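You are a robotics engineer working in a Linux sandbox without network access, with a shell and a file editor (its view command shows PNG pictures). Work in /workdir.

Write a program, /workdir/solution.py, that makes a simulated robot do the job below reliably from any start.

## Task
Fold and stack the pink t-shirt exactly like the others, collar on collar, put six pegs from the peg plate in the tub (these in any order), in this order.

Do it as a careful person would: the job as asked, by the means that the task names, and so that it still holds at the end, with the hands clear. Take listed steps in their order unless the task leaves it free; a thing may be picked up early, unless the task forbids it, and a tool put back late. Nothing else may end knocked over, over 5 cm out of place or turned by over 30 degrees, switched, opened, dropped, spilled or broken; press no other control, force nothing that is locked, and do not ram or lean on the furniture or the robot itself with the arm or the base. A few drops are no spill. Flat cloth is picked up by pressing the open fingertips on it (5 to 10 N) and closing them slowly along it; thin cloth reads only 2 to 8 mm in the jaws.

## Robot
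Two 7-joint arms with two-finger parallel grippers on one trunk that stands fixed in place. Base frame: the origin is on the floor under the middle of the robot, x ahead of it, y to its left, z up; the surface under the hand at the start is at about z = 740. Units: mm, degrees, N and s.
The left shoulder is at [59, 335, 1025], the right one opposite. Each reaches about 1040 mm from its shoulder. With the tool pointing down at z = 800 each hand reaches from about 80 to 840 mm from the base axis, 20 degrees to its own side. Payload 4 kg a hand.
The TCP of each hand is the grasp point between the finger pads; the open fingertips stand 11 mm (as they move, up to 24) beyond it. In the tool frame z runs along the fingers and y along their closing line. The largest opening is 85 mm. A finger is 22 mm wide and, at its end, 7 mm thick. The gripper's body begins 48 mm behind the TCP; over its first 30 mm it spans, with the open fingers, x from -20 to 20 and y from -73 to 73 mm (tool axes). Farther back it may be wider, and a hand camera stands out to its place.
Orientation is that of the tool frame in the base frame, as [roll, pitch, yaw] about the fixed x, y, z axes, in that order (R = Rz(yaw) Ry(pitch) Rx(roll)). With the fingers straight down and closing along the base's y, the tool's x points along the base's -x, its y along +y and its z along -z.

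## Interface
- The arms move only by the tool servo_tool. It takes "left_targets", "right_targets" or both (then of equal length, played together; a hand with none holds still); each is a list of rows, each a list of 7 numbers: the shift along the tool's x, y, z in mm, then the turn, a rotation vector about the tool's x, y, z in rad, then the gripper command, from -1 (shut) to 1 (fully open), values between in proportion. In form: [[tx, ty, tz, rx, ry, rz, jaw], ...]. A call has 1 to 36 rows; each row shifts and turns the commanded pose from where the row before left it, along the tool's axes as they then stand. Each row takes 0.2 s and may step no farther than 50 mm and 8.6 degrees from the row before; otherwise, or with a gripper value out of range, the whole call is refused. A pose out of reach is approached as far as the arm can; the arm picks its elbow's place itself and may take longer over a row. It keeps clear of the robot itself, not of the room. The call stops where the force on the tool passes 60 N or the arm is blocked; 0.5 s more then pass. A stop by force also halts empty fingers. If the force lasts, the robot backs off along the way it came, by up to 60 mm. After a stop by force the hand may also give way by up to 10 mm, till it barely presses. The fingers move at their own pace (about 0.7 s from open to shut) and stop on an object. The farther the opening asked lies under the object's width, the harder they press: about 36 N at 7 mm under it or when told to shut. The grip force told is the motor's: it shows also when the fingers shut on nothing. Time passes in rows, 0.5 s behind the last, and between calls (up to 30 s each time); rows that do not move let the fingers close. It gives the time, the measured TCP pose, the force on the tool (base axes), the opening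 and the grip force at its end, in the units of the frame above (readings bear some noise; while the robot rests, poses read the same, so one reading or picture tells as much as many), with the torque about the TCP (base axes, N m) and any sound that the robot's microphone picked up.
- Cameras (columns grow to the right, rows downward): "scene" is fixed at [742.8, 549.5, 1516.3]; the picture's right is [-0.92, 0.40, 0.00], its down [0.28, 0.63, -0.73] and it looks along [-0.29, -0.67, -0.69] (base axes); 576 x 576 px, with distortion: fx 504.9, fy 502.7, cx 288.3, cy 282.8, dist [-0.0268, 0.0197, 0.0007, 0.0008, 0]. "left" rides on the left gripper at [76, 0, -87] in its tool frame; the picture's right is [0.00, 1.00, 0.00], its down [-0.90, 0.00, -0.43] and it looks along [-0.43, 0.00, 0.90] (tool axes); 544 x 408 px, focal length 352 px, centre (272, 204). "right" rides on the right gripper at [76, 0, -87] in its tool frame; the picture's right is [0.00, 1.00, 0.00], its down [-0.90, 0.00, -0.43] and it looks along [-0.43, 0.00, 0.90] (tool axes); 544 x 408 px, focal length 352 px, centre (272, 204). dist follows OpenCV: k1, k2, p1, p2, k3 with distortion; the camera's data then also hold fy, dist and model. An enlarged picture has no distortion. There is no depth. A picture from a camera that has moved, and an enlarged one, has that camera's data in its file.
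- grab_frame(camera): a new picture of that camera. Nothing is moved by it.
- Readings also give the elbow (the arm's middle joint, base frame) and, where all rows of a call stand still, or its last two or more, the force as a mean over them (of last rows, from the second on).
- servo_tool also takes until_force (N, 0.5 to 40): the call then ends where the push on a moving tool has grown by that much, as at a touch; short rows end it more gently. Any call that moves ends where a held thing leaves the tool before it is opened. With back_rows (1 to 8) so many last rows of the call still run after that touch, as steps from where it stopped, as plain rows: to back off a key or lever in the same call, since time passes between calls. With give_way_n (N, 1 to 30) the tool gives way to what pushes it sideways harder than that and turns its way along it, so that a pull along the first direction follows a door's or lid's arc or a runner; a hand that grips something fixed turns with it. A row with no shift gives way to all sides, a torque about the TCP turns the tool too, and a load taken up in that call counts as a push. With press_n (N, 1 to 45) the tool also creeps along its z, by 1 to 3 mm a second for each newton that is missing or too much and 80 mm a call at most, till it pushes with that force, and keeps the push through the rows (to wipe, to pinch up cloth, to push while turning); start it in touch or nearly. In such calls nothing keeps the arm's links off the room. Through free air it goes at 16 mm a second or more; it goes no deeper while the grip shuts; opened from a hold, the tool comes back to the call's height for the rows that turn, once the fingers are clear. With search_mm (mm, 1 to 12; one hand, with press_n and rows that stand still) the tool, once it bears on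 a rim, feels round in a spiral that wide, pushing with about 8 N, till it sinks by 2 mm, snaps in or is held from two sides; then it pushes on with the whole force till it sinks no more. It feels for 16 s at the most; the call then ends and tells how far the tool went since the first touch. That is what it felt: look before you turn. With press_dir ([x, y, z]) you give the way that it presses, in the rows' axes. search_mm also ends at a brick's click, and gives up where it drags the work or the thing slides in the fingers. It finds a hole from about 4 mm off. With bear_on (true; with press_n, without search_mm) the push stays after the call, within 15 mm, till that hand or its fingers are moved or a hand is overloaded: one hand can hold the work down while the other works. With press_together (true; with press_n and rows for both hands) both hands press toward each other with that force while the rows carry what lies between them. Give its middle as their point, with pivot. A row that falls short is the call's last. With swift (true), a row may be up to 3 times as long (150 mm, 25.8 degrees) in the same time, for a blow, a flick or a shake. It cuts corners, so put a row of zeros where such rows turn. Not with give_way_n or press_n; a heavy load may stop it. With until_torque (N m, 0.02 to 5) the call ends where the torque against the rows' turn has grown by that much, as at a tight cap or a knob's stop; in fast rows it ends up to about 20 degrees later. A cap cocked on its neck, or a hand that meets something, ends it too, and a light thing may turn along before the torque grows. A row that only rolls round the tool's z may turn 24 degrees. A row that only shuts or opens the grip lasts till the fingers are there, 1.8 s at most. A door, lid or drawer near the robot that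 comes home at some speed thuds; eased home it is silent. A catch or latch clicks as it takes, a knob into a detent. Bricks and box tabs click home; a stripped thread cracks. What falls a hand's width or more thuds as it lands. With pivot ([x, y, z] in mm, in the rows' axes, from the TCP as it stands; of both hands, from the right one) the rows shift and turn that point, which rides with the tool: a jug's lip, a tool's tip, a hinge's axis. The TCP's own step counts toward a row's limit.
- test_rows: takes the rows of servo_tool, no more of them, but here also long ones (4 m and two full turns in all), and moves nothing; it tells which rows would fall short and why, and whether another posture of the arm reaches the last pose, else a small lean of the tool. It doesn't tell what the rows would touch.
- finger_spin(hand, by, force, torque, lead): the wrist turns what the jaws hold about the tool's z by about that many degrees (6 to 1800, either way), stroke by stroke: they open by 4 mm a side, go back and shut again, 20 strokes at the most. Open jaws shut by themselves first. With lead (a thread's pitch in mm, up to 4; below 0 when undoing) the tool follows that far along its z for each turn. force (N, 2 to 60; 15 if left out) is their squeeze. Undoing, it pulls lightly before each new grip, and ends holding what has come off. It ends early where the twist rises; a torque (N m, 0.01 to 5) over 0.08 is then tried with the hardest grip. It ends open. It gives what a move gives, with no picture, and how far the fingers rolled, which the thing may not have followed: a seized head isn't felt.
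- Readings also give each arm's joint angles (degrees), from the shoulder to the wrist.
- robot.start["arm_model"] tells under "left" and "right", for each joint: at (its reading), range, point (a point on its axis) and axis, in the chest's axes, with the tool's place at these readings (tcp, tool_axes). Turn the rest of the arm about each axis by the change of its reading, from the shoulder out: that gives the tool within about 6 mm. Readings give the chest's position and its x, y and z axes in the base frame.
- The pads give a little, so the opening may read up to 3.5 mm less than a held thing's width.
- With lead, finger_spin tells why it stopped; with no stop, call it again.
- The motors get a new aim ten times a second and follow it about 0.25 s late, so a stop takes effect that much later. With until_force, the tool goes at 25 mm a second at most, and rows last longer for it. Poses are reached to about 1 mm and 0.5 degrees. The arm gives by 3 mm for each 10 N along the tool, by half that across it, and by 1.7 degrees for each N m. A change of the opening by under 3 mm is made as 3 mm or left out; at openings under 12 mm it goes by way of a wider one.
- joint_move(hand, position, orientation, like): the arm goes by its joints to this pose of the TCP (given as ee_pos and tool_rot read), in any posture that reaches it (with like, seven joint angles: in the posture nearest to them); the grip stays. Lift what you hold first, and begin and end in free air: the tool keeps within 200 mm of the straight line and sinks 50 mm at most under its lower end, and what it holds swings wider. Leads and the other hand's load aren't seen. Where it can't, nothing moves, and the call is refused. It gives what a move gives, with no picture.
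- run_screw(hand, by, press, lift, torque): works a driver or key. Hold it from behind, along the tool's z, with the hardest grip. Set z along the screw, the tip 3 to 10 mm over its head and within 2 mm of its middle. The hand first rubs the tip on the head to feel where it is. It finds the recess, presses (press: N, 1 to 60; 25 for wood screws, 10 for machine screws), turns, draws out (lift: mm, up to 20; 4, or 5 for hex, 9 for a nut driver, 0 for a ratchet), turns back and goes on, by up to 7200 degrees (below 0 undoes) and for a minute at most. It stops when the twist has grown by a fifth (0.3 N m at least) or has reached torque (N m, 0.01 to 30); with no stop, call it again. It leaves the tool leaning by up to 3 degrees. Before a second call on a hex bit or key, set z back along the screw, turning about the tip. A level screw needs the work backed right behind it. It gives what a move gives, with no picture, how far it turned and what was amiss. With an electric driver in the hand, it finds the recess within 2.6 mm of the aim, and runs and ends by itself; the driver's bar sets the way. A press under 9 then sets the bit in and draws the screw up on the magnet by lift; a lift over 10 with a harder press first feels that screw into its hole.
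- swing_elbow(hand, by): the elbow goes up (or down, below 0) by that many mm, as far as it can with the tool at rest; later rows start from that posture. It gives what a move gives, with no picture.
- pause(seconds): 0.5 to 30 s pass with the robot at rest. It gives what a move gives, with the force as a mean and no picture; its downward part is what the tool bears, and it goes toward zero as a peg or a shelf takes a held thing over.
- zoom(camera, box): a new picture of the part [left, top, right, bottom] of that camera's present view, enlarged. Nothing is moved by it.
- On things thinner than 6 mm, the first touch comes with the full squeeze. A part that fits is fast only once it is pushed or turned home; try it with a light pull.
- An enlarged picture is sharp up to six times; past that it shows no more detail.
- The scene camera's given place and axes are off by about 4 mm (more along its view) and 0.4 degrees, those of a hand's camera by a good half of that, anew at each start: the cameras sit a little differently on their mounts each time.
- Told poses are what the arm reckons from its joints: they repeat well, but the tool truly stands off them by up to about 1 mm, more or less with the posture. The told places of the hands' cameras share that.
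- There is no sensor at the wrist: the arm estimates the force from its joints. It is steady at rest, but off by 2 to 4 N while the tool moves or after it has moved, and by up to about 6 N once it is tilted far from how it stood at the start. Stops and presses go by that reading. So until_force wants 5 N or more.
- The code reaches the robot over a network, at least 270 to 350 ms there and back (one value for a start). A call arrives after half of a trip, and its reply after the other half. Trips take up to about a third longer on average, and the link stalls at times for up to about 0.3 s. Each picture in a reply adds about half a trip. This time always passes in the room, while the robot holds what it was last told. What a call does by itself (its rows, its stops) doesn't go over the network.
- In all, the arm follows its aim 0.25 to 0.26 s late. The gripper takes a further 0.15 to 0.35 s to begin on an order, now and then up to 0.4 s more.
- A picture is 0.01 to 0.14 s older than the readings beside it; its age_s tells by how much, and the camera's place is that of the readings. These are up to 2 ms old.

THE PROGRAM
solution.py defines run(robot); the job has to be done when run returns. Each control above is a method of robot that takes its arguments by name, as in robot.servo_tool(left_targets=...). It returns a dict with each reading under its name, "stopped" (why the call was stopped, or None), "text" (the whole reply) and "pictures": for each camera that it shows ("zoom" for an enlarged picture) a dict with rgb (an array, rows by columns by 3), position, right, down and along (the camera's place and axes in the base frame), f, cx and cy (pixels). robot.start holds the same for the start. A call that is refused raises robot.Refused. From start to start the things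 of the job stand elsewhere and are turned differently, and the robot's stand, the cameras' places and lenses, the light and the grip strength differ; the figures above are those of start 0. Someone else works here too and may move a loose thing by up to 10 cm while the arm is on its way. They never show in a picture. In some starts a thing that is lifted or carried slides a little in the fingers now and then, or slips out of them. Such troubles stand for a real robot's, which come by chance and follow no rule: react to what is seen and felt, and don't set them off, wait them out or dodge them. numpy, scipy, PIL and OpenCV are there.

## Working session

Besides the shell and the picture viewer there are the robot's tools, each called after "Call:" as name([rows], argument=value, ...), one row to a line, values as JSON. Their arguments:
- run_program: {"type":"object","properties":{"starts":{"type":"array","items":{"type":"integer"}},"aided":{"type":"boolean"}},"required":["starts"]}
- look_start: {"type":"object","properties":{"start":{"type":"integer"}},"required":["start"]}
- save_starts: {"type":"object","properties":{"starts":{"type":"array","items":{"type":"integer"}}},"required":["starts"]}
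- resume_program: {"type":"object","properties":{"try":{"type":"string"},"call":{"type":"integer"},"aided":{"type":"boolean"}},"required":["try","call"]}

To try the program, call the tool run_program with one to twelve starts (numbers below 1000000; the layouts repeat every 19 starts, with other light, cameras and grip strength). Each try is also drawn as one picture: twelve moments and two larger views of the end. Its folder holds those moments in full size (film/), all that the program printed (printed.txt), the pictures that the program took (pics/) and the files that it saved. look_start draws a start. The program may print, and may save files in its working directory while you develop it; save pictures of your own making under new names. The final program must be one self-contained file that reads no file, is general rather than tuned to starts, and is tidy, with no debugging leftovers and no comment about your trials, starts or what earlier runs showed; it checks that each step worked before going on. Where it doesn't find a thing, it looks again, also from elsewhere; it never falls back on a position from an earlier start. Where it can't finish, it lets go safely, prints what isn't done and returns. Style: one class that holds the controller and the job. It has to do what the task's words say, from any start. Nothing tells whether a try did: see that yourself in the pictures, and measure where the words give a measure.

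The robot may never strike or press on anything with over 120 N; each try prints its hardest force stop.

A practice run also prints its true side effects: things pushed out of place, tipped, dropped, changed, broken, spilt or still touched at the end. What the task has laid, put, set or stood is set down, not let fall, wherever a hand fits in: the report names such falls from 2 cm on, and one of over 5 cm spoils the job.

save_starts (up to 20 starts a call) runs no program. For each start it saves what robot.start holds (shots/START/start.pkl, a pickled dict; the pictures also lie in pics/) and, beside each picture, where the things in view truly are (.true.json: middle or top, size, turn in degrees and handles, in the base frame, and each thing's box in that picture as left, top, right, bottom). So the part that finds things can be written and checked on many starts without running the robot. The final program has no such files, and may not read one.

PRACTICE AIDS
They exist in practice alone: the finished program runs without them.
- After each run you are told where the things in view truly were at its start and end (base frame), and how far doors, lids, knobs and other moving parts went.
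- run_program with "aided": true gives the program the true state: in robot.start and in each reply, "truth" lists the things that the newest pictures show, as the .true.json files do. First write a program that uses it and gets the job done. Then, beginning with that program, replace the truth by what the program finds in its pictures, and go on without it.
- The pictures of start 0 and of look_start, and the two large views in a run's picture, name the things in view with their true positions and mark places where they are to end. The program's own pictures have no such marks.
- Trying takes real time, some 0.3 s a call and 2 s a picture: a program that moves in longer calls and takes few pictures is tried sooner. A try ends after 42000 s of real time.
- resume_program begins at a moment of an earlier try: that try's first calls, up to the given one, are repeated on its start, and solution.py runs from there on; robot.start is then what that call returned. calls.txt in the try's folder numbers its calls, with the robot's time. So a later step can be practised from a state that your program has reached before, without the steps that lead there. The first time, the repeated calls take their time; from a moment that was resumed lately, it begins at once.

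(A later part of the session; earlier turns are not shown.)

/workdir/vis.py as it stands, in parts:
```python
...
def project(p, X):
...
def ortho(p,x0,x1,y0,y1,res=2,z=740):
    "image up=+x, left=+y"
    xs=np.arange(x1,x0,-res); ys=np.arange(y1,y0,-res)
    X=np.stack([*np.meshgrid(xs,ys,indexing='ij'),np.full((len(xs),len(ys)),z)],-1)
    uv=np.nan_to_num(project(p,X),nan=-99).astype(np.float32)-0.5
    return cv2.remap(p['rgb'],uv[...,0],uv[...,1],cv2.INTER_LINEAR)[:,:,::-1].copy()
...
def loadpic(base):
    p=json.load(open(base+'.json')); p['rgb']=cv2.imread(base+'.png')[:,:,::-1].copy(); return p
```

```bash
cd /workdir && cat dev.py && cat exp1.py && cat solution.py && cat vis.py om.py mont.py
```

```text
import os, time, pickle, re, traceback
from core import *
OFF={0:(0,0),1:(-50,0),2:(-50,0),3:(0,50),4:(-100,250),5:(0,350),6:(100,-150),7:(-50,300),8:(0,150),9:(-50,100),10:(-100,450),11:(0,-250),12:(-50,0),13:(-50,0),14:(0,100),15:(50,100),16:(-50,100),17:(50,0),18:(0,50)}
class DevMixin:
    def dev_init(s):
        s.t0=time.time(); s.f=open('log.txt','a'); s.start=int(re.search(r'start(\d+)',os.getcwd()).group(1)); s.off=np.array(OFF[s.start%19],float); s.np=0; s.tag=''; s.ncall=0
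    def log(s,*a): print(*a,file=s.f,flush=True)
    def shirt(s):
        for t in s.now.get('truth') or []:
            if t['name'].startswith('pink'): return t
    def moved(s):
        l=s.now; i=lambda v:' '.join(str(int(round(x))) for x in v); t=s.shirt()
        msg=[l['stopped'] or '']+[k[:25]+':'+str(v)[:110] for k,v in l.items() if 'out of reach' in k or 'sound' in k or 'heard' in k]
        s.log(f"{time.time()-s.t0:5.0f} t{l['time_s']:6.1f} {s.tag:8}",*(f"|{h[0]} {i(l[h+'_ee_pos'])} F {i(l[h+'_contact_force'])} o{l[h+'_opening']:.1f}" for h in HANDS),('|C '+', '.join(i(c) for c in t['own_corners']+[t['neck']])+f" open{t['lies_open']}") if t and 'own_corners' in t else '',*(m[:150] for m in msg))
    def pic(s,cam,name='',box=None):
        r=s.robot.zoom(camera=cam,box=box) if box else s.robot.grab_frame(camera=cam)
        p=r['pictures']['zoom' if box else cam]
        if r.get('truth'): s.now['truth']=r['truth']
        n=f'p{s.np:02d}{name}'; s.np+=1
        pickle.dump({'pic':p,'truth':r.get('truth'),'aim':dict(s.aim)},open(n+'.pkl','wb')); cv2.imwrite(n+'.png',p['rgb'][:,:,::-1]); return p
class Dev(DevMixin,Core):
    def __init__(s,robot):
        Core.__init__(s,robot); s.dev_init()
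        s.c=np.array([525,-335])+s.off
    def P(s,x,y): return np.array([x,y])+s.off
    def corners(s): return np.array(s.shirt()['own_corners'],float)
    def unwind(s):
        s.move({'right':s.pose('right',(450,-330,1100),0),'left':s.pose('left',(450,300,1100),0)},140)
    def park_pose(s,h,op=85): return s.pose(h,(430,260 if h=='left' else -600,1150),-20 if h=='left' else -20,op,lean=20)
    def view_pose(s,h='right'):
        return np.array([s.c[0]-70,s.c[1],1310,0,25,0,85.])
    def look(s,name='',park=True):
        s.move({'right':s.view_pose(),**({'left':s.park_pose('left')} if park else {})},140); return s.pic('right',name)
    def pinch(s,spots,opening=40,press=3.0,rate=10):
        "spots: hand->(xy,across)"
        T={h:s.touch_pose(h,xy,a,opening) for h,(xy,a) in spots.items()}
        s.move({h:s.shifted(t,(0,0,70)) for h,t in T.items()},140)
        R={}
        for h,t in T.items():
            R[h]=[s.shifted(t,(0,0,12)),(s.shifted(t,(0,0,-press)),8),s.shifted(t,(0,0,-press))]
            for o in list(np.arange(opening-rate,0,-rate))+[0,0]:
                R[h].append(s.shifted(t,(0,0,-press+s.tip_length(o)-s.tip_length(opening)),o))
        s.move(R); return T
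    def grab_heap(s,h='right'):
        c=np.array(s.shirt()['centre']); out=s.outward(h,c)
        g=s.pose(h,(c[0]-6,c[1],825),out,85,lean=35)
        s.move({h:[s.pose(h,(c[0]-80,c[1]-20,1000),out,85,lean=35)]},140)
        s.move({h:[s.shifted(g,(-30,-10,50)),(g,30),s.shifted(g,opening=0),s.shifted(g,(-15,0,60),0)]})
        s.move({h:[s.pose(h,(c[0]-60,c[1],1130),out,0,lean=35)]},100)
def guard(fn):
    def run(robot):
        d=Dev(robot)
        try: fn(d)
        except Exception: d.log(traceback.format_exc()); print('EXC')
    return run
from dev import *
SG={'left':1,'right':-1}
def release(d,hs,op=45,drift=None):
    d.move({h:[d.shifted(d.aim[h],opening=op),d.shifted(d.aim[h],(*(drift[h] if drift else (0,0)),12),op),d.shifted(d.aim[h],(*(drift[h] if drift else (0,0)),60),op)] for h in hs})
def two_lay(d,span,length,xend,azs=None):
    c=d.c
    def both(x,z,ln=45):
        return {h:d.pose(h,(x,c[1]+SG[h]*span/2,z),azs[h] if azs else None,0,lean=ln) for h in HANDS}
    x0=min(xend+length+10,d.P(735,0)[0])
    pts=[both(x0-60,760+length+40,30),both(x0,760+length),both(x0-40,740+length-50),both(xend+length*.5,740+length*.42,25),both(xend+40,800,0),both(xend,772,0)]
    d.move({h:[d.shifted(d.aim[h],(0,0,50)),pts[0][h]] for h in HANDS})
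    d.move({h:[p[h] for p in pts[1:]] for h in HANDS},45)
def to_flat(d,az=-90):
    d.unwind(); d.tag='heap'; d.grab_heap(); d.tag='lay'
    d.move({'right':[d.pose('right',(*d.P(420,-335),1100),az,0)]},100)
    d.move({'right':[d.pose('right',(*d.P(420,-335),1010),az,0),d.pose('right',(*d.P(560,-335),900),az,0),d.pose('right',(*d.P(700,-335),810),az,0)]})
    release(d,['right'],70); d.look('a')
    C=d.corners(); cen=np.array(d.shirt()['neck'][:2]); S=sorted(C[2:],key=lambda p:-p[1]); sp={}
    for h,p in zip(HANDS,S):
        u=p[:2]-cen; u/=norm(u); sp[h]=(p[:2]-u*15,bearing(u))
    d.tag='pinch'; d.pinch(sp,rate=20); d.tag='lift'
    d.move({h:[d.shifted(d.aim[h],(0,0,60)),d.pose(h,(d.c[0],d.c[1]+SG[h]*200,1150),None,0,lean=30)] for h in HANDS})
    d.move({h:d.shifted(d.aim[h],(0,SG[h]*80,0)) for h in HANDS},10,until_force=5)
    span=d.aim['left'][1]-d.aim['right'][1]-15; d.log('span',span)
    d.tag='lay2'; two_lay(d,span,340,d.P(300,0)[0]); release(d,HANDS); d.look('b')
def hem_flip(d,closing,turn):
    C=d.corners(); S=sorted(C[:2],key=lambda p:-p[1]); e=(S[0]-S[1])[:2]; w=norm(e); e/=w; f=np.array([e[1],-e[0]]); sp={}
    for h,p in zip(HANDS,S):
        sp[h]=(p[:2]-f*14-SG[h]*e*14,bearing(f)+SG[h]*closing)
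    d.tag='pinchhem'; d.pinch(sp,rate=20); d.tag='lay3'
    azs={h:d.aim[h][3]-SG[h]*turn for h in HANDS}; d.log(azs)
    two_lay(d,max(w,322)-26,430,d.P(305,0)[0],azs); release(d,HANDS,drift={h:(-15,0) for h in HANDS}); d.look('c')
class Frame:
    "u to the robot's left, v from the collar toward the hem (hem near)"
    def __init__(s,d):
        C=d.corners(); S=sorted(C[:2],key=lambda p:-p[1]); hem=(S[0]+S[1])[:2]/2; n=np.array(d.shirt()['neck'][:2])
        s.dv=(hem-n)/norm(hem-n); s.du=np.array([s.dv[1],-s.dv[0]]); s.o=hem-439*s.dv
    def at(s,u,v): return s.o+u*s.du+v*s.dv
    def uv(s,p): return np.array([(p[:2]-s.o)@s.du,(p[:2]-s.o)@s.dv])
def arc(d,moves,zend=772,n=6,step=35):
    R={}
    for h,(b,H) in moves.items():
        a=d.aim[h].copy(); R[h]=[]
        for k in range(1,n+1):
            t=np.pi*k/n; w=(1-np.cos(t))/2; w=(w+k/n)/2
            R[h].append(d.pose(h,(*(a[:2]+(b-a[:2])*w),a[2]+(zend-a[2])*k/n+H*np.sin(t)),None,0,lean=norm(a[4:6])*(1-k/n)*.7))
    d.move(R,step)
def fold(d,F,sg,grips,line=90):
    "grips: hand->((u,v),closing,target|None)"
    d.tag='fpinch'; d.pinch({h:(F.at(*g[0]),g[1]) for h,g in grips.items()},rate=20); d.tag='fold'
    M={}
    for h,g in grips.items():
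        t=g[2] if g[2] is not None else (sg*2*line-g[0][0],g[0][1])
        M[h]=(F.at(*t),0.38*norm(np.array(t)-g[0]))
    arc(d,M); release(d,list(grips),drift={h:-sg*F.du*15 for h in grips})
def side_pts(d,F,sg):
    C=[F.uv(p) for p in d.corners()]
    return max(C[:2],key=lambda p:sg*p[0]),max(C[2:],key=lambda p:sg*p[0])
def transfer(d,edge,axis,depth=15,op=50,pile=(487,-738),pa=28):
    "edge: middle of the fold edge; axis: unit vector from the fold edge toward the collar"
    d.tag='tpinch'; T=d.touch_pose('right',edge+axis*depth,bearing(axis),op); d.pinch({'right':(edge+axis*depth,bearing(axis))},op,rate=15)
    d.pic('right','g'); a=d.aim['right'].copy(); turn=wrap(pa-bearing(axis))
    az=a[3]+turn
    if abs(az+45)>150: az-=360*np.sign(az+45)
    d.log('az',a[3],az); u=unit(pa); near=np.array(pile)-u*(114-depth); d.tag='carry'
    d.move({'right':[d.pose('right',(*(a[:2]+axis*30),a[2]+80)),d.pose('right',(*(a[:2]+axis*120),1080))]})
    d.move({'right':[d.pose('right',(*(near+u*190),1080),az)]},60); d.pic('scene','t')
    d.move({'right':[d.pose('right',(*(near+u*190),1020),az),d.pose('right',(*(near+u*130),940),az),d.pose('right',(*(near+u*50),860),az),d.pose('right',(*near,822),az)]},30)
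    release(d,['right'],op,drift={'right':-u*10})
    d.move({'right':np.array([pile[0]-60,pile[1],1060,0,25,0,85.])},140); d.pic('right','z'); d.pic('scene','z')
import sys
sys.path.insert(0,'/workdir')
from exp1 import *
@guard
def run(d):
    k=d.start//19
    to_flat(d); hem_flip(d,*[(45,45),(45,0),(0,0),(90,0),(45,90),(45,45)][k])
    F=Frame(d); ac=bearing(F.du)
    for sg in (1,-1):
        hem,sl=side_pts(d,F,sg); H=(hem+[-sg*10,-18],ac,None); S=(sl+[-sg*20,8],ac,None)
        if k in (0,4,5):
            if k==5: S=(np.array([sg*210.,160]),ac-sg*35,None)
            fold(d,F,sg,{'left':H,'right':S})
        elif k==1:
            fold(d,F,sg,{'right':S}); d.look('m'); hem,sl=side_pts(d,F,sg); fold(d,F,sg,{'right':(hem+[-np.sign(hem[0]-sg*90)*10,-18],ac,(sg*28,421))})
        elif k==2:
            fold(d,F,sg,{'right':H}); d.look('m'); hem,sl=side_pts(d,F,sg); fold(d,F,sg,{'right':(sl+[-sg*20,8],ac,(-sg*52,132))})
        elif k==3:
            fold(d,F,sg,{'right':(np.array([sg*185.,190]),ac,None)})
        d.look('d')
    ax=bearing(F.dv); d.tag='hpinch'
    if k in (0,5):
        d.pinch({h:(F.at(SG[h]*72,32),ax+SG[h]*30) for h in HANDS},rate=20); d.tag='half'
        arc(d,{h:(F.at(SG[h]*72,415),150) for h in HANDS},778,8); release(d,HANDS,drift={h:F.dv*15 for h in HANDS})
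    else:
        v,op=((25,40),(40,70))[k%2]
        d.pinch({'right':(F.at(0,v),ax)},op,rate=20); d.tag='half'
        arc(d,{'right':(F.at(0,445-v),150)},778,8); release(d,['right'],op,drift={'right':F.dv*15})
    d.look('e'); d.pic('scene','e')
    transfer(d,F.at(0,215),F.dv)
import numpy as np, cv2, pickle, json
def project(p, X):
    X=np.asarray(X,float); d=X-np.array(p['position'])
    z=d@np.array(p['along']); z=np.where(z>1,z,np.nan); x=d@np.array(p['right'])/z; y=d@np.array(p['down'])/z
    if 'dist' in p:
        k1,k2,p1,p2,k3=p['dist']; r2=x*x+y*y; g=1+k1*r2+k2*r2**2+k3*r2**3
        bad=r2>1.5
        x,y=x*g+2*p1*x*y+p2*(r2+2*x*x), y*g+p1*(r2+2*y*y)+2*p2*x*y
        x=np.where(bad,np.nan,x)
    return np.stack([p['f']*x+p['cx'],p.get('fy',p['f'])*y+p['cy']],-1)
def ortho(p,x0,x1,y0,y1,res=2,z=740):
    "image up=+x, left=+y"
    xs=np.arange(x1,x0,-res); ys=np.arange(y1,y0,-res)
    X=np.stack([*np.meshgrid(xs,ys,indexing='ij'),np.full((len(xs),len(ys)),z)],-1)
    uv=np.nan_to_num(project(p,X),nan=-99).astype(np.float32)-0.5
    return cv2.remap(p['rgb'],uv[...,0],uv[...,1],cv2.INTER_LINEAR)[:,:,::-1].copy()
def grid(im,x0,x1,y0,y1,res,st=100):
    for x in range(int(np.ceil(x0/st))*st,int(x1),st):
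        v=int((x1-x)/res); cv2.line(im,(0,v),(8,v),(0,255,255),1); cv2.putText(im,str(x),(10,v+4),0,.35,(0,255,255),1)
        for y in range(int(np.ceil(y0/st))*st,int(y1),st):
            u=int((y1-y)/res); cv2.circle(im,(u,v),1,(0,255,255),-1)
    for y in range(int(np.ceil(y0/st))*st,int(y1),st):
        u=int((y1-y)/res); cv2.putText(im,str(y),(u-12,10),0,.35,(0,255,255),1)
    return im
def loadpic(base):
    p=json.load(open(base+'.json')); p['rgb']=cv2.imread(base+'.png')[:,:,::-1].copy(); return p
# ortho montage: om.py RUN 'glob' res  -> one row per start
import sys,glob,os,re
from vis import *
from dev import OFF
run,pat,res=sys.argv[1],sys.argv[2].split(','),float(sys.argv[3]); rows=[]
only=[int(a) for a in sys.argv[4:]]
for r in sorted(glob.glob(f'runs/{run}_start*'),key=lambda r:int(r.split('start')[1])):
    s=int(r.split('start')[1]); o=OFF[s%19]; ims=[]
    if only and s not in only: continue
    for f in sorted(set(f for q in pat for f in glob.glob(f'{r}/p*{q}.pkl'))):
        p=pickle.load(open(f,'rb'))['pic']
        if 'dist' in p: continue
        B=(240+o[0],790+o[0],-620+o[1],-50+o[1]); z=744
        if f.endswith('z.pkl'): B=(240+o[0],790+o[0],-1000+o[1],-430+o[1]); z=795
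        im=ortho(p,*B,res,z); cv2.putText(im,f'{s} '+os.path.basename(f)[:-4],(2,12),0,.4,(0,255,255),1); ims.append(im)
    if ims: rows.append(np.hstack(ims))
W=max(r.shape[1] for r in rows); cv2.imwrite('tmp/v.png',np.vstack([np.pad(r,((0,0),(0,W-r.shape[1]),(0,0))) for r in rows]))
import sys,cv2,numpy as np,glob,os
def mont(files,out,cols=2,w=None):
    ims=[cv2.imread(f) for f in files]
    if w: ims=[cv2.resize(i,(w,int(i.shape[0]*w/i.shape[1])),interpolation=cv2.INTER_AREA) for i in ims]
    for f,i in zip(files,ims): cv2.putText(i,os.path.basename(f)[:-4],(4,16),0,.5,(0,255,255),1)
    W=max(i.shape[1] for i in ims); rows=[]
    for k in range(0,len(ims),cols):
        H=max(i.shape[0] for i in ims[k:k+cols]); r=np.zeros((H,W*cols,3),np.uint8)
        for j,i in enumerate(ims[k:k+cols]): r[:i.shape[0],j*W:j*W+i.shape[1]]=i
        rows.append(r)
    cv2.imwrite(out,np.vstack(rows))
if __name__=='__main__':
    run=sys.argv[1]
    run=sorted(glob.glob('runs/*'))[-1] if run=='last' else glob.glob(f'runs/{run}*')[0]
    fs=[f for n in sys.argv[4:] for f in sorted(glob.glob(f'{run}/{n}.png'))]
    mont(fs,'tmp/v.png',int(sys.argv[2]),int(sys.argv[3])); print(run,len(fs))
```

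```bash
cd /workdir && python3 om.py 007 'a,b,c,m,d,e,z' 2.6 0 76 19 && ls runs/ && cat runs/007_start76/log.txt | cut -c1-220 | head -70
```

```text
002_start0
003_start0
004_start0
005_start0
005_start1
005_start12
005_start13
005_start17
005_start2
006_start0
006_start19
006_start38
006_start57
007_start0
007_start19
007_start38
007_start57
007_start76
007_start95
    6 t   3.2          |l 450 300 1100 F 0 -2 0 o85.3 |r 450 -330 1100 F -2 -1 0 o85.3 |C 947 -19 741, 875 -26 741, 820 77 741, 922 -100 741, 784 2 745 open0.2 
    9 t   4.8 heap     |l 450 300 1100 F -1 0 0 o85.3 |r 788 -42 1001 F 2 2 3 o85.3 |C 947 -19 741, 875 -26 741, 820 77 741, 922 -100 741, 784 2 745 open0.2 
  109 t  10.5 heap     |l 450 300 1100 F -1 -2 0 o85.3 |r 847 -22 886 F -1 0 0 o5.7 |C 939 -7 742, 885 -9 758, 820 77 741, 922 -100 741, 784 2 745 open0.2 
  145 t  11.9 heap     |l 450 300 1100 F 1 -2 -2 o85.3 |r 807 -23 1131 F 2 0 -3 o5.7 |C 875 28 959, 843 17 1007, 712 -87 882, 891 -11 865, 803 -10 888 open0.13 
  217 t  15.2 lay      |l 450 300 1100 F 0 -2 -1 o85.3 |r 420 -334 1100 F -2 0 1 o5.1 |C 428 -367 899, 428 -338 962, 364 -246 859, 393 -410 815, 405 -295 852 open0.14 
  279 t  18.1 lay      |l 450 300 1100 F 0 -2 -1 o85.3 |r 701 -335 810 F 0 0 0 o5.1 |C 561 -394 741, 607 -335 747, 500 -222 744, 444 -406 746, 528 -298 746 open0.3 
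  319 t  21.5 lay      |l 450 300 1100 F 0 -1 0 o85.3 |r 699 -335 869 F -1 0 3 o70.5 |C 561 -394 741, 607 -335 747, 499 -222 744, 444 -406 746, 528 -298 746 open0.31 
  325 t  23.9 lay      |l 430 260 1150 F 0 -1 -1 o85.3 |r 454 -334 1309 F -1 2 0 o85.3 |C 561 -394 741, 607 -335 747, 499 -222 744, 444 -406 746, 528 -298 746 open0.31 
  335 t  28.3 pinch    |l 506 -235 834 F -1 -2 0 o40.5 |r 454 -394 833 F -2 1 -1 o40.0 |C 561 -394 741, 607 -335 747, 499 -222 744, 444 -406 746, 528 -298 746 open0.31 
  517 t  36.0 pinch    |l 507 -238 768 F 0 -3 8 o5.7 |r 456 -393 766 F 1 2 13 o5.1 |C 562 -394 741, 606 -335 748, 506 -236 742, 454 -394 741, 527 -298 746 open0.32 
  614 t  39.6 lift     |l 525 -135 1149 F 1 -3 -1 o5.1 |r 524 -535 1150 F 1 2 1 o4.9 |C 534 -471 808, 538 -177 810, 527 -146 1124, 534 -540 1127, 533 -314 1057 open0.15 
  670 t  41.9 lift     |l 523 -115 1150 F -2 -5 0 o5.1 |r 526 -557 1150 F 0 4 1 o5.1 |C 547 -475 822, 553 -180 817, 525 -126 1125, 535 -562 1126, 511 -315 1083 open0.18 stopped in row 4 (right hand): the force on the too
span 426.49999999999994
  708 t  43.5 lay2     |l 591 -120 1141 F 0 -4 0 o5.1 |r 589 -550 1141 F 0 3 -1 o4.9 |C 625 -471 806, 632 -175 806, 593 -130 1116, 598 -554 1118, 576 -313 1070 open0.21 
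  798 t  47.5 lay2     |l 300 -120 772 F 1 -4 0 o5.1 |r 299 -548 772 F 0 3 1 o5.1 |C 629 -472 743, 629 -160 752, 292 -121 747, 296 -548 747, 255 -306 725 open0.87 
  834 t  49.5 lay2     |l 301 -119 833 F -1 -3 0 o45.1 |r 299 -549 832 F 0 -2 0 o45.1 |C 630 -472 742, 627 -160 752, 289 -114 741, 301 -552 741, 270 -314 688 open0.87 
  854 t  52.2 lay2     |l 428 261 1152 F 0 -2 0 o85.3 |r 455 -335 1309 F 0 1 0 o85.3 |C 630 -472 742, 627 -160 752, 289 -114 741, 301 -552 741, 266 -314 688 open0.87 
  866 t  57.9 pinchhem |l 615 -170 832 F -1 -2 0 o40.0 |r 616 -461 832 F -1 1 1 o40.0 |C 630 -472 742, 627 -160 752, 289 -114 741, 301 -552 741, 266 -314 688 open0.87 
  987 t  65.3 pinchhem |l 614 -173 766 F -1 -3 6 o4.1 |r 617 -460 766 F 0 2 9 o2.7 |C 620 -458 742, 619 -177 754, 295 -116 741, 304 -555 741, 264 -319 694 open0.9 
{'left': np.float64(-134.4490960207814), 'right': np.float64(135.55090397921856)}
 1068 t  70.1 lay3     |l 677 -185 1228 F 0 -3 0 o4.1 |r 675 -485 1230 F 0 2 0 o2.7 |C 684 -484 1208, 683 -195 1220, 726 -156 883, 727 -504 869, 693 -322 811 open0.15 
 1140 t  74.5 lay3     |l 306 -184 771 F 0 -3 0 o3.5 |r 304 -482 772 F 1 3 1 o2.7 |C 302 -478 748, 303 -188 756, 626 -113 752, 609 -575 750, 703 -341 742 open0.95 
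 1167 t  77.3 lay3     |l 291 -184 831 F 0 -1 0 o44.3 |r 289 -482 832 F -1 -1 0 o44.8 |C 293 -466 754, 291 -181 751, 627 -112 751, 608 -575 750, 703 -341 742 open0.97 
 1178 t  82.1 lay3     |l 429 262 1152 F 0 -1 -2 o84.8 |r 456 -334 1309 F 2 0 1 o84.8 |C 293 -466 754, 291 -181 751, 627 -112 751, 608 -575 750, 703 -341 742 open0.97 
 1189 t  88.6 fpinch   |l 356 -18 954 F -1 0 0 o40.5 |r 589 -175 929 F 1 0 1 o40.0 |C 293 -466 754, 291 -181 751, 627 -112 751, 608 -575 750, 703 -341 742 open0.97  left hand out of reach, a:row 4 (row 4: the arm would m
 1317 t  96.9 fpinch   |l 309 -194 766 F -1 -1 8 o3.5 |r 619 -131 766 F -1 -2 10 o4.3 |C 287 -451 753, 298 -193 750, 629 -130 742, 600 -572 750, 699 -335 742 open0.94 
 1375 t 100.2 fold     |l 305 -276 774 F 0 -1 2 o3.5 |r 607 -363 773 F 0 1 3 o4.1 |C 287 -453 753, 294 -275 759, 617 -362 749, 600 -572 750, 700 -335 742 open0.72 
 1413 t 103.0 fold     |l 303 -290 832 F -1 -2 0 o44.8 |r 606 -376 829 F 1 0 0 o45.1 |C 287 -453 753, 286 -287 761, 601 -372 765, 600 -572 750, 700 -335 742 open0.73 
 1420 t 107.2 fold     |l 430 261 1148 F -1 -2 -2 o84.8 |r 455 -334 1309 F 0 2 1 o85.3 |C 287 -453 753, 286 -287 761, 601 -372 765, 600 -572 750, 700 -335 742 open0.73 
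 1433 t 113.7 fpinch   |l 311 -380 863 F 0 -2 -2 o39.7 |r 591 -551 832 F 0 2 0 o40.5 |C 287 -453 753, 286 -287 761, 601 -372 765, 600 -572 750, 700 -335 742 open0.73  left hand out of reach, a:row 6 (row 6: the arm would
 1436 t 114.9 fpinch   |l 311 -380 863 F 0 -2 -2 o39.7 |r 591 -552 813 F -1 0 1 o40.5 |C 287 -453 753, 286 -287 761, 601 -372 765, 600 -572 750, 700 -335 742 open0.73  left hand out of reach, a:row 1 (row 1: the arm woul
 1462 t 119.3 fold     |l 307 -384 772 F -1 -2 1 o0.0 |r 603 -301 770 F -1 1 1 o0.0 |C 287 -453 753, 286 -287 761, 601 -372 765, 600 -572 750, 700 -336 742 open0.72 
 1492 t 121.5 fold     |l 308 -369 803 F -2 -2 -1 o45.1 |r 604 -286 831 F 1 0 1 o44.8 |C 287 -453 753, 286 -287 761, 599 -367 766, 600 -572 750, 700 -335 742 open0.73  left hand out of reach, a:row 3 (row 3: the arm woul
 1499 t 124.6 fold     |l 427 260 1152 F 0 -1 -1 o85.3 |r 455 -336 1309 F 2 1 0 o84.8 |C 287 -453 753, 286 -287 761, 599 -367 766, 600 -572 750, 700 -335 742 open0.73 
 1505 t 127.4 hpinch   |l 427 260 1152 F 0 -2 -1 o85.3 |r 706 -342 834 F 1 1 1 o39.7 |C 287 -453 753, 286 -287 761, 599 -367 766, 600 -572 750, 700 -335 742 open0.73 
 1532 t 130.2 hpinch   |l 427 260 1152 F 0 -2 0 o85.3 |r 706 -341 765 F -1 0 9 o1.6 |C 295 -452 753, 295 -290 761, 611 -371 766, 606 -568 750, 706 -334 750 open0.72 
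 1588 t 134.3 half     |l 427 260 1152 F 0 -3 0 o85.3 |r 310 -324 779 F -1 0 1 o1.6 |C 295 -453 753, 293 -295 752, 467 -352 749, 538 -368 756, 309 -317 763 open0.39 
 1620 t 136.4 half     |l 427 260 1152 F 0 -3 0 o85.3 |r 296 -323 839 F -2 0 0 o39.7 |C 295 -453 753, 293 -296 751, 468 -351 747, 540 -367 753, 307 -319 753 open0.39 
 1629 t 139.0 half     |l 427 260 1152 F -1 -2 0 o85.3 |r 456 -336 1310 F -1 0 -1 o85.3 |C 295 -453 753, 293 -296 751, 468 -351 747, 540 -367 753, 307 -319 753 open0.4 
 1636 t 142.2 tpinch   |l 428 260 1152 F 1 -2 0 o85.3 |r 500 -332 831 F 0 1 1 o50.5 |C 295 -453 753, 293 -296 751, 468 -351 747, 540 -367 753, 307 -319 753 open0.4 
 1833 t 150.4 tpinch   |l 427 260 1152 F 0 -1 -1 o85.3 |r 500 -332 769 F -4 0 19 o7.6 |C 306 -448 753, 307 -292 752, 483 -352 742, 554 -363 746, 327 -316 752 open0.39 
az 87.56187139510028 -61.999999999999986
 1903 t 153.3 carry    |l 428 260 1152 F -1 -1 0 o85.3 |r 382 -328 1080 F 1 1 1 o4.3 |C 362 -365 811, 349 -307 848, 382 -348 1019, 399 -321 1036, 308 -289 904 open0.11 
 1961 t 156.4 carry    |l 428 260 1152 F 0 -3 0 o85.3 |r 567 -696 1080 F 0 0 0 o4.1 |C 550 -683 806, 591 -707 841, 556 -679 1012, 556 -713 1031, 651 -698 901 open0.12 
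 2034 t 160.3 carry    |l 428 260 1152 F 0 -3 1 o85.3 |r 399 -785 823 F -1 1 4 o4.1 |C 561 -672 796, 574 -703 798, 424 -742 796, 389 -761 786, 564 -738 826 open0.24 
 2074 t 162.5 carry    |l 428 259 1152 F 1 -2 0 o85.3 |r 390 -789 882 F -1 0 1 o50.5 |C 560 -672 796, 575 -703 796, 426 -740 796, 390 -761 786, 568 -738 821 open0.24 
 2080 t 164.4 carry    |l 428 260 1152 F 2 -2 -1 o85.3 |r 427 -738 1060 F 0 0 -1 o85.3 |C 560 -672 796, 575 -703 796, 426 -740 796, 390 -761 786, 568 -738 821 open0.24 
```

View /workdir/tmp/v.png

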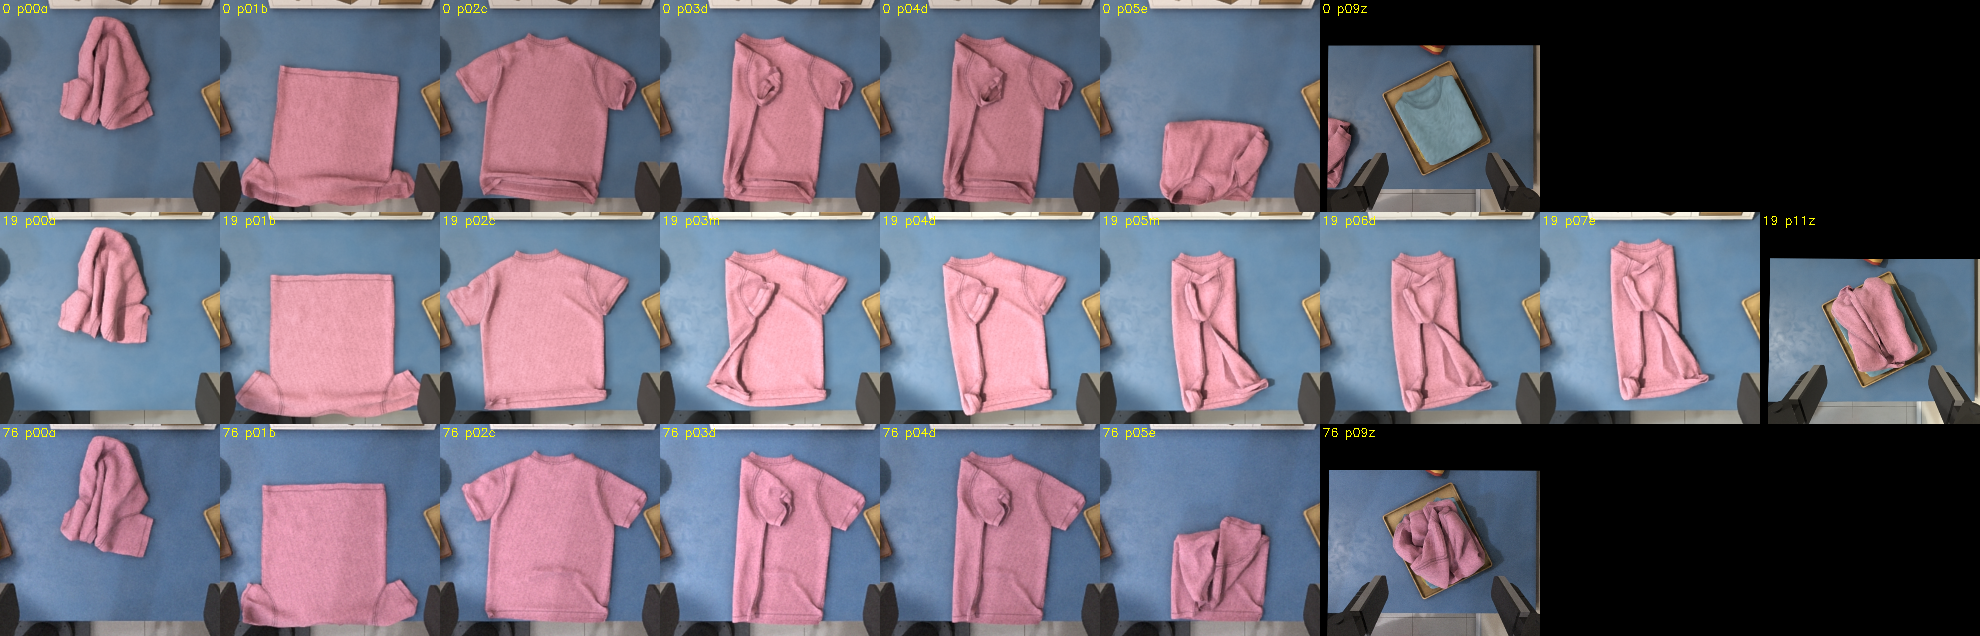

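View /workdir/start0/pics/000_scene.png

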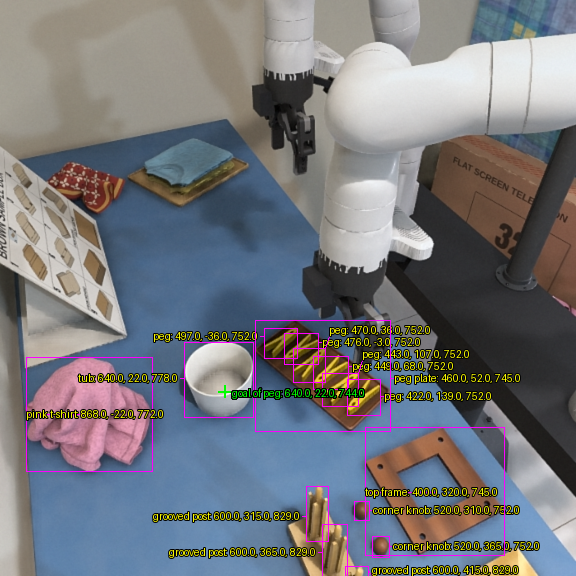

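```bash
cd /workdir
python3 - <<'E'
import pickle,glob,cv2,numpy as np
from vis import *
ims=[]
for f in ['runs/007_start76/p02c.pkl','runs/007_start19/p03m.pkl','runs/007_start0/p05e.pkl']:
    p=pickle.load(open(f,'rb'))['pic']; ims.append(ortho(p,240,790,-620,-50,1.0,744))
cv2.imwrite('tmp/v.png',np.hstack(ims))
print({k:v for k,v in p.items() if k!='rgb'})
E
ls runs/007_start0 runs/007_start0/pics | head -60; cat runs/007_start0/calls.txt | head -20 | cut -c1-200
```

```text
{'position': array([ 488.7, -336.9, 1422. ]), 'right': array([ 0.003 , -1.    , -0.0016]), 'down': array([-0.9999, -0.003 ,  0.0129]), 'along': array([-0.0129,  0.0016, -0.9999]), 'f': 352.1, 'cx': 272.0, 'cy': 204.0, 'age_s': 0.049}
runs/007_start0:
calls.txt
film
film.png
log.txt
p00a.pkl
p00a.png
p01b.pkl
p01b.png
p02c.pkl
p02c.png
p03d.pkl
p03d.png
p04d.pkl
p04d.png
p05e.pkl
p05e.png
p06e.pkl
p06e.png
p07g.pkl
p07g.png
p08t.pkl
p08t.png
p09z.pkl
p09z.png
p10z.pkl
p10z.png
pics
printed.txt
solution.py

runs/007_start0/pics:
000_left.json
000_left.png
000_right.json
000_right.png
000_scene.json
000_scene.png
012_right.json
012_right.png
024_right.json
024_right.png
034_right.json
034_right.png
043_right.json
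043_right.png
051_right.json
051_right.png
059_right.json
059_right.png
060_scene.json
060_scene.png
064_right.json
064_right.png
067_scene.json
067_scene.png
072_right.json
072_right.png
073_scene.json
073_scene.png
1 3.2 s servo_tool
2 4.9 s servo_tool
3 12.7 s servo_tool
4 14.1 s servo_tool
5 17.6 s servo_tool
6 20.5 s servo_tool
7 23.7 s servo_tool
8 26.7 s servo_tool
9 27.1 s grab_frame
10 30.8 s servo_tool
11 38.4 s servo_tool
12 41.3 s servo_tool
13 43.2 s servo_tool
14 45.0 s servo_tool
15 49.0 s servo_tool
16 52.4 s servo_tool
17 55.1 s servo_tool
18 55.4 s grab_frame
19 58.6 s servo_tool
20 61.7 s servo_tool
```

View /workdir/tmp/v.png

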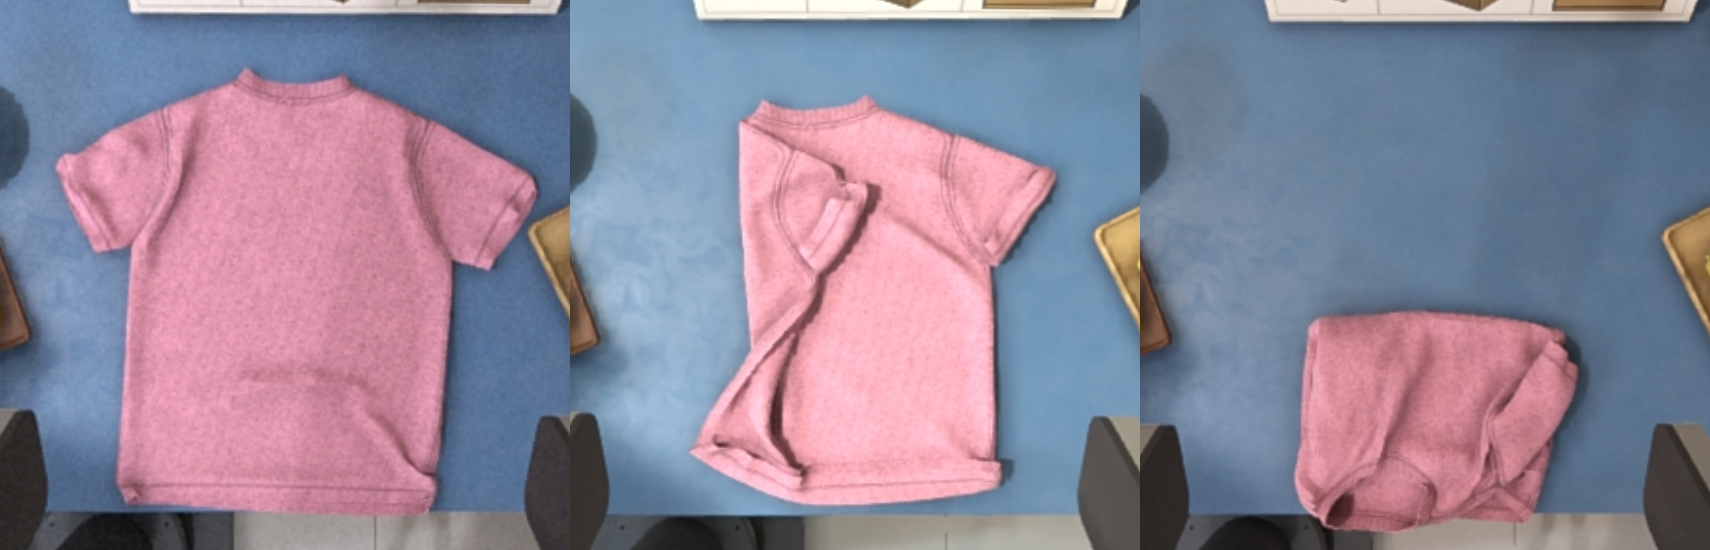

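```bash
cd /workdir && ls shots/3 shots/3/pics && python3 - <<'E'
import pickle,glob,cv2,numpy as np,json
from vis import *
for s in range(19):
    out=[]
    for cam in ['scene']:
        base=glob.glob(f'shots/{s}/pics/*{cam}.png')[0][:-4]
        p=loadpic(base); T=json.load(open(base+'.true.json'))
        T=T if isinstance(T,list) else T.get('truth',T)
        seen=set()
        for t in T:
            n=t['name']
            if n in seen or not any(k in n for k in ['pink','peg','tub']): continue
            seen.add(n)
            c=np.array(t.get('centre',t.get('top')),float)
            if n=='peg plate': continue
            if 'pink' in n: c[2]=830
            if n=='peg': c[2]=760
            uv=project(p,c)
            if not np.isfinite(uv).all(): continue
            u,v=uv.astype(int)
            r=1 if n=='peg' else 8
            if not(r<u<576-r and r<v<576-r): continue
            rgb=np.median(p['rgb'][v-r:v+r+1,u-r:u+r+1].reshape(-1,3),0)
            out.append(f"{n[:4]} {rgb.astype(int)}")
    print(s,*out)
print(json.dumps(T[:3])[:1500])
for f in sorted(glob.glob('runs/00[67]*/p0[12][bc].pkl')):
    p=pickle.load(open(f,'rb'))['pic']; im=p['rgb']
    print(f,np.median(im[190:230,250:290].reshape(-1,3),0),np.median(im[70:90,140:170].reshape(-1,3),0))
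E
```

```text
shots/3:
pics
start.pkl

shots/3/pics:
000_left.json
000_left.png
000_left.true.json
000_right.json
000_right.png
000_right.true.json
000_scene.json
000_scene.png
000_scene.true.jsonTraceback (most recent call last):
  File "<stdin>", line 11, in <module>
TypeError: string indices must be integers, not 'str'
```

```bash
cd /workdir && python3 - <<'E'
import pickle,glob,cv2,numpy as np,json
from vis import *
for s in range(19):
    out=[]
    for cam in ['scene']:
        base=glob.glob(f'shots/{s}/pics/*{cam}.png')[0][:-4]
        p=loadpic(base); T=json.load(open(base+'.true.json'))
        T=[v for v in T.values() if isinstance(v,list)][0]
        seen=set()
        for t in T:
            n=t['name']
            if n in seen or not any(k in n for k in ['pink','peg','tub']): continue
            seen.add(n)
            c=np.array(t.get('centre',t.get('top')),float)
            if n=='peg plate': continue
            if 'pink' in n: c[2]=830
            if n=='peg': c[2]=760
            uv=project(p,c)
            if not np.isfinite(uv).all(): continue
            u,v=uv.astype(int)
            r=1 if n=='peg' else 8
            if not(r<u<576-r and r<v<576-r): continue
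            rgb=np.median(p['rgb'][v-r:v+r+1,u-r:u+r+1].reshape(-1,3),0)
            out.append(f"{n[:4]} {rgb.astype(int)}")
    print(s,*out, np.round(p['position']))
print(json.dumps([t for t in T if 'pink' in t['name'] or t['name'] in('tub','peg plate')]+[t for t in T if t['name']=='peg'][:1]))
for f in sorted(glob.glob('runs/00[67]*/p0[12][b].pkl')):
    p=pickle.load(open(f,'rb'))['pic']; im=p['rgb']
    print(f,np.median(im[190:230,250:290].reshape(-1,3),0),np.median(im[70:90,140:170].reshape(-1,3),0))
E
```

```text
0 pink [221 153 176] peg [187 160  64] tub [200 191 184] [ 743.  550. 1516.]
1 pink [206 136 153] peg [146 131  73] tub [107  99  94] [ 787. -480. 1452.]
2 pink [225 149 161] peg [187 154  61] tub [211 196 175] [ 290.  492. 1562.]
3 pink [245 173 188] peg [204 186 125] tub [121 122 117] [ 747. -586. 1348.]
4 pink [201 142 172] peg [211 183  75] tub [172 176 186] [ 624.  885. 1408.]
5 pink [209 132 146] peg [152 123  43] tub [176 163 150] [ -85. 1062. 1491.]
6 pink [226 150 159] peg [140 114  35] [ 703.  571. 1378.]
7 pink [215 140 153] peg [222 180  55] tub [171 154 137] [ 286.  888. 1394.]
8 pink [203 135 147] peg [184 151  93] tub [206 192 172] [ 756. -532. 1829.]
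9 pink [199 139 162] peg [229 207 151] tub [91 92 93] [ 528. -630. 1336.]
10 pink [195 131 147] peg [140 114  38] tub [156 155 155] [ 225.  983. 1304.]
11 pink [75 60 56] peg [94 61  0] tub [89 86 81] [  -8. -864. 1408.]
12 pink [238 158 167] peg [163 147  95] tub [98 89 75] [ 781. -423. 1540.]
13 pink [224 144 153] peg [147 119  53] tub [82 77 70] [ 132. -603. 1377.]
14 pink [228 154 163] peg [234 214  87] tub [229 217 193] [ 873.  420. 1608.]
15 pink [212 129 131] peg [82 49  0] tub [103  90  76] [ 901. -717. 1728.]
16 pink [213 138 149] peg [122  95  33] tub [178 169 164] [ 355.  983. 1647.]
17 pink [229 161 190] peg [184 159  50] tub [213 203 190] [ 796.  479. 1523.]
18 pink [219 143 164] peg [154 126  55] tub [101  94  86] [ 821.  629. 1414.]
[{"name": "pink t-shirt", "centre": [844.0, 43.0, 772.0], "corners": [[738.0, 67.0, 742.0], [932.0, -42.0, 743.0], [952.0, 12.0, 744.0], [775.0, 150.0, 748.0]], "top_z": 851.0, "own_corners": [[921.0, 62.0, 741.0], [851.0, 40.0, 741.0], [777.0, 130.0, 741.0], [912.0, -23.0, 741.0]], "lies_open": 0.21, "neck": [757.0, 49.0, 745.0], "box": [14, 381, 180, 517]}, {"name": "peg plate", "centre": [430.0, 20.0, 745.0], "size": [115.0, 245.0, 10.0], "yaw": 131.0, "tilt": 0, "foot_top_z": [740.0, 750.0], "box": [292, 313, 407, 428]}, {"name": "tub", "centre": [643.0, -17.0, 778.0], "size": [116.0, 113.0, 75.0], "yaw": 8.0, "tilt": 0, "foot_top_z": [740.0, 815.0], "box": [182, 329, 259, 413]}, {"name": "peg", "centre": [385.0, -14.0, 752.0], "size": [76.0, 24.0, 16.0], "yaw": 129.0, "tilt": 0, "foot_top_z": [744.0, 760.0], "box": [346, 330, 392, 356]}]
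runs/006_start57/p01b.pkl [152. 100. 111.] [148. 140. 123.]
runs/007_start0/p01b.pkl [206.5 134.  147. ] [ 97. 115. 133.]
runs/007_start19/p01b.pkl [238. 165. 179.] [114. 142. 164.]
runs/007_start38/p01b.pkl [236. 165. 180.] [126. 157. 183.]
runs/007_start57/p01b.pkl [194. 130. 139.] [ 97. 119. 137.]
runs/007_start76/p01b.pkl [219.  146.  169.5] [108. 132. 165.]
runs/007_start95/p01b.pkl [171. 117. 130.] [ 81.  105.  126.5]
```

```bash
cd /workdir && python3 - <<'E'
import pickle,glob,cv2,numpy as np
from vis import *
ims=[]
for f in ['runs/007_start0/p09z.pkl','runs/007_start19/p11z.pkl']:
    p=pickle.load(open(f,'rb'))['pic']; ims.append(ortho(p,310,680,-920,-550,0.5,786))
cv2.imwrite('tmp/v.png',np.hstack(ims))
E
tail -12 runs/007_start19/log.txt | cut -c1-200; ls pics | head -50
```

```text
 1709 t 140.1 hpinch   |l 428 261 1154 F 0 1 0 o85.1 |r 718 -299 765 F -3 -1 4 o0.0 |C 371 -480 772, 364 -296 772, 628 -337 753, 620 -268 763, 711 -307 742 open0.49 
 1737 t 144.1 half     |l 428 261 1154 F 0 1 0 o85.1 |r 353 -327 779 F -1 0 -1 o0.0 |C 371 -480 772, 364 -296 772, 628 -337 753, 619 -268 763, 708 -308 743 open0.49 
 1752 t 146.3 half     |l 428 261 1154 F -1 0 0 o85.1 |r 338 -329 838 F -1 0 -2 o70.3 |C 371 -480 772, 364 -296 772, 628 -337 753, 619 -268 763, 708 -308 743 open0.49 
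 1757 t 148.7 half     |l 428 261 1154 F -1 0 0 o85.1 |r 456 -337 1311 F 0 0 -2 o85.1 |C 371 -480 772, 364 -296 772, 628 -337 753, 619 -268 763, 708 -308 743 open0.49 
 1765 t 151.8 tpinch   |l 428 261 1154 F -1 0 1 o85.1 |r 528 -314 831 F -1 0 -2 o50.5 |C 371 -480 772, 364 -296 772, 628 -337 753, 619 -268 763, 708 -308 743 open0.49 
 1851 t 155.8 tpinch   |l 428 261 1154 F -1 0 2 o85.1 |r 534 -314 771 F 2 0 16 o5.6 |C 370 -478 772, 377 -304 771, 613 -338 753, 600 -270 764, 694 -307 744 open0.45 
az -85.21684561408776 118.00000000000003
 1924 t 158.6 carry    |l 428 261 1154 F -1 0 1 o85.1 |r 409 -323 1080 F -1 0 -2 o5.3 |C 302 -356 823, 356 -329 846, 426 -339 970, 444 -282 993, 413 -307 882 open0.12 
 2040 t 163.9 carry    |l 428 261 1154 F -1 1 1 o85.1 |r 567 -698 1081 F -2 0 -2 o4.3 |C 639 -654 812, 590 -693 839, 541 -696 968, 553 -753 996, 561 -722 881 open0.11 
 2136 t 167.7 carry    |l 428 261 1154 F -1 1 1 o85.1 |r 399 -786 825 F 1 1 2 o4.3 |C 560 -609 770, 578 -687 807, 448 -724 799, 436 -792 787, 509 -731 794 open0.23 
 2185 t 170.2 carry    |l 428 261 1154 F -1 0 1 o85.1 |r 389 -791 884 F 0 1 -1 o50.5 |C 556 -610 756, 582 -683 799, 452 -721 799, 440 -790 788, 513 -726 792 open0.24 
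 2192 t 173.4 carry    |l 428 261 1154 F -2 0 1 o85.1 |r 426 -740 1062 F -1 0 -3 o85.1 |C 556 -610 756, 583 -683 799, 452 -721 799, 440 -790 788, 513 -726 792 open0.24 
```

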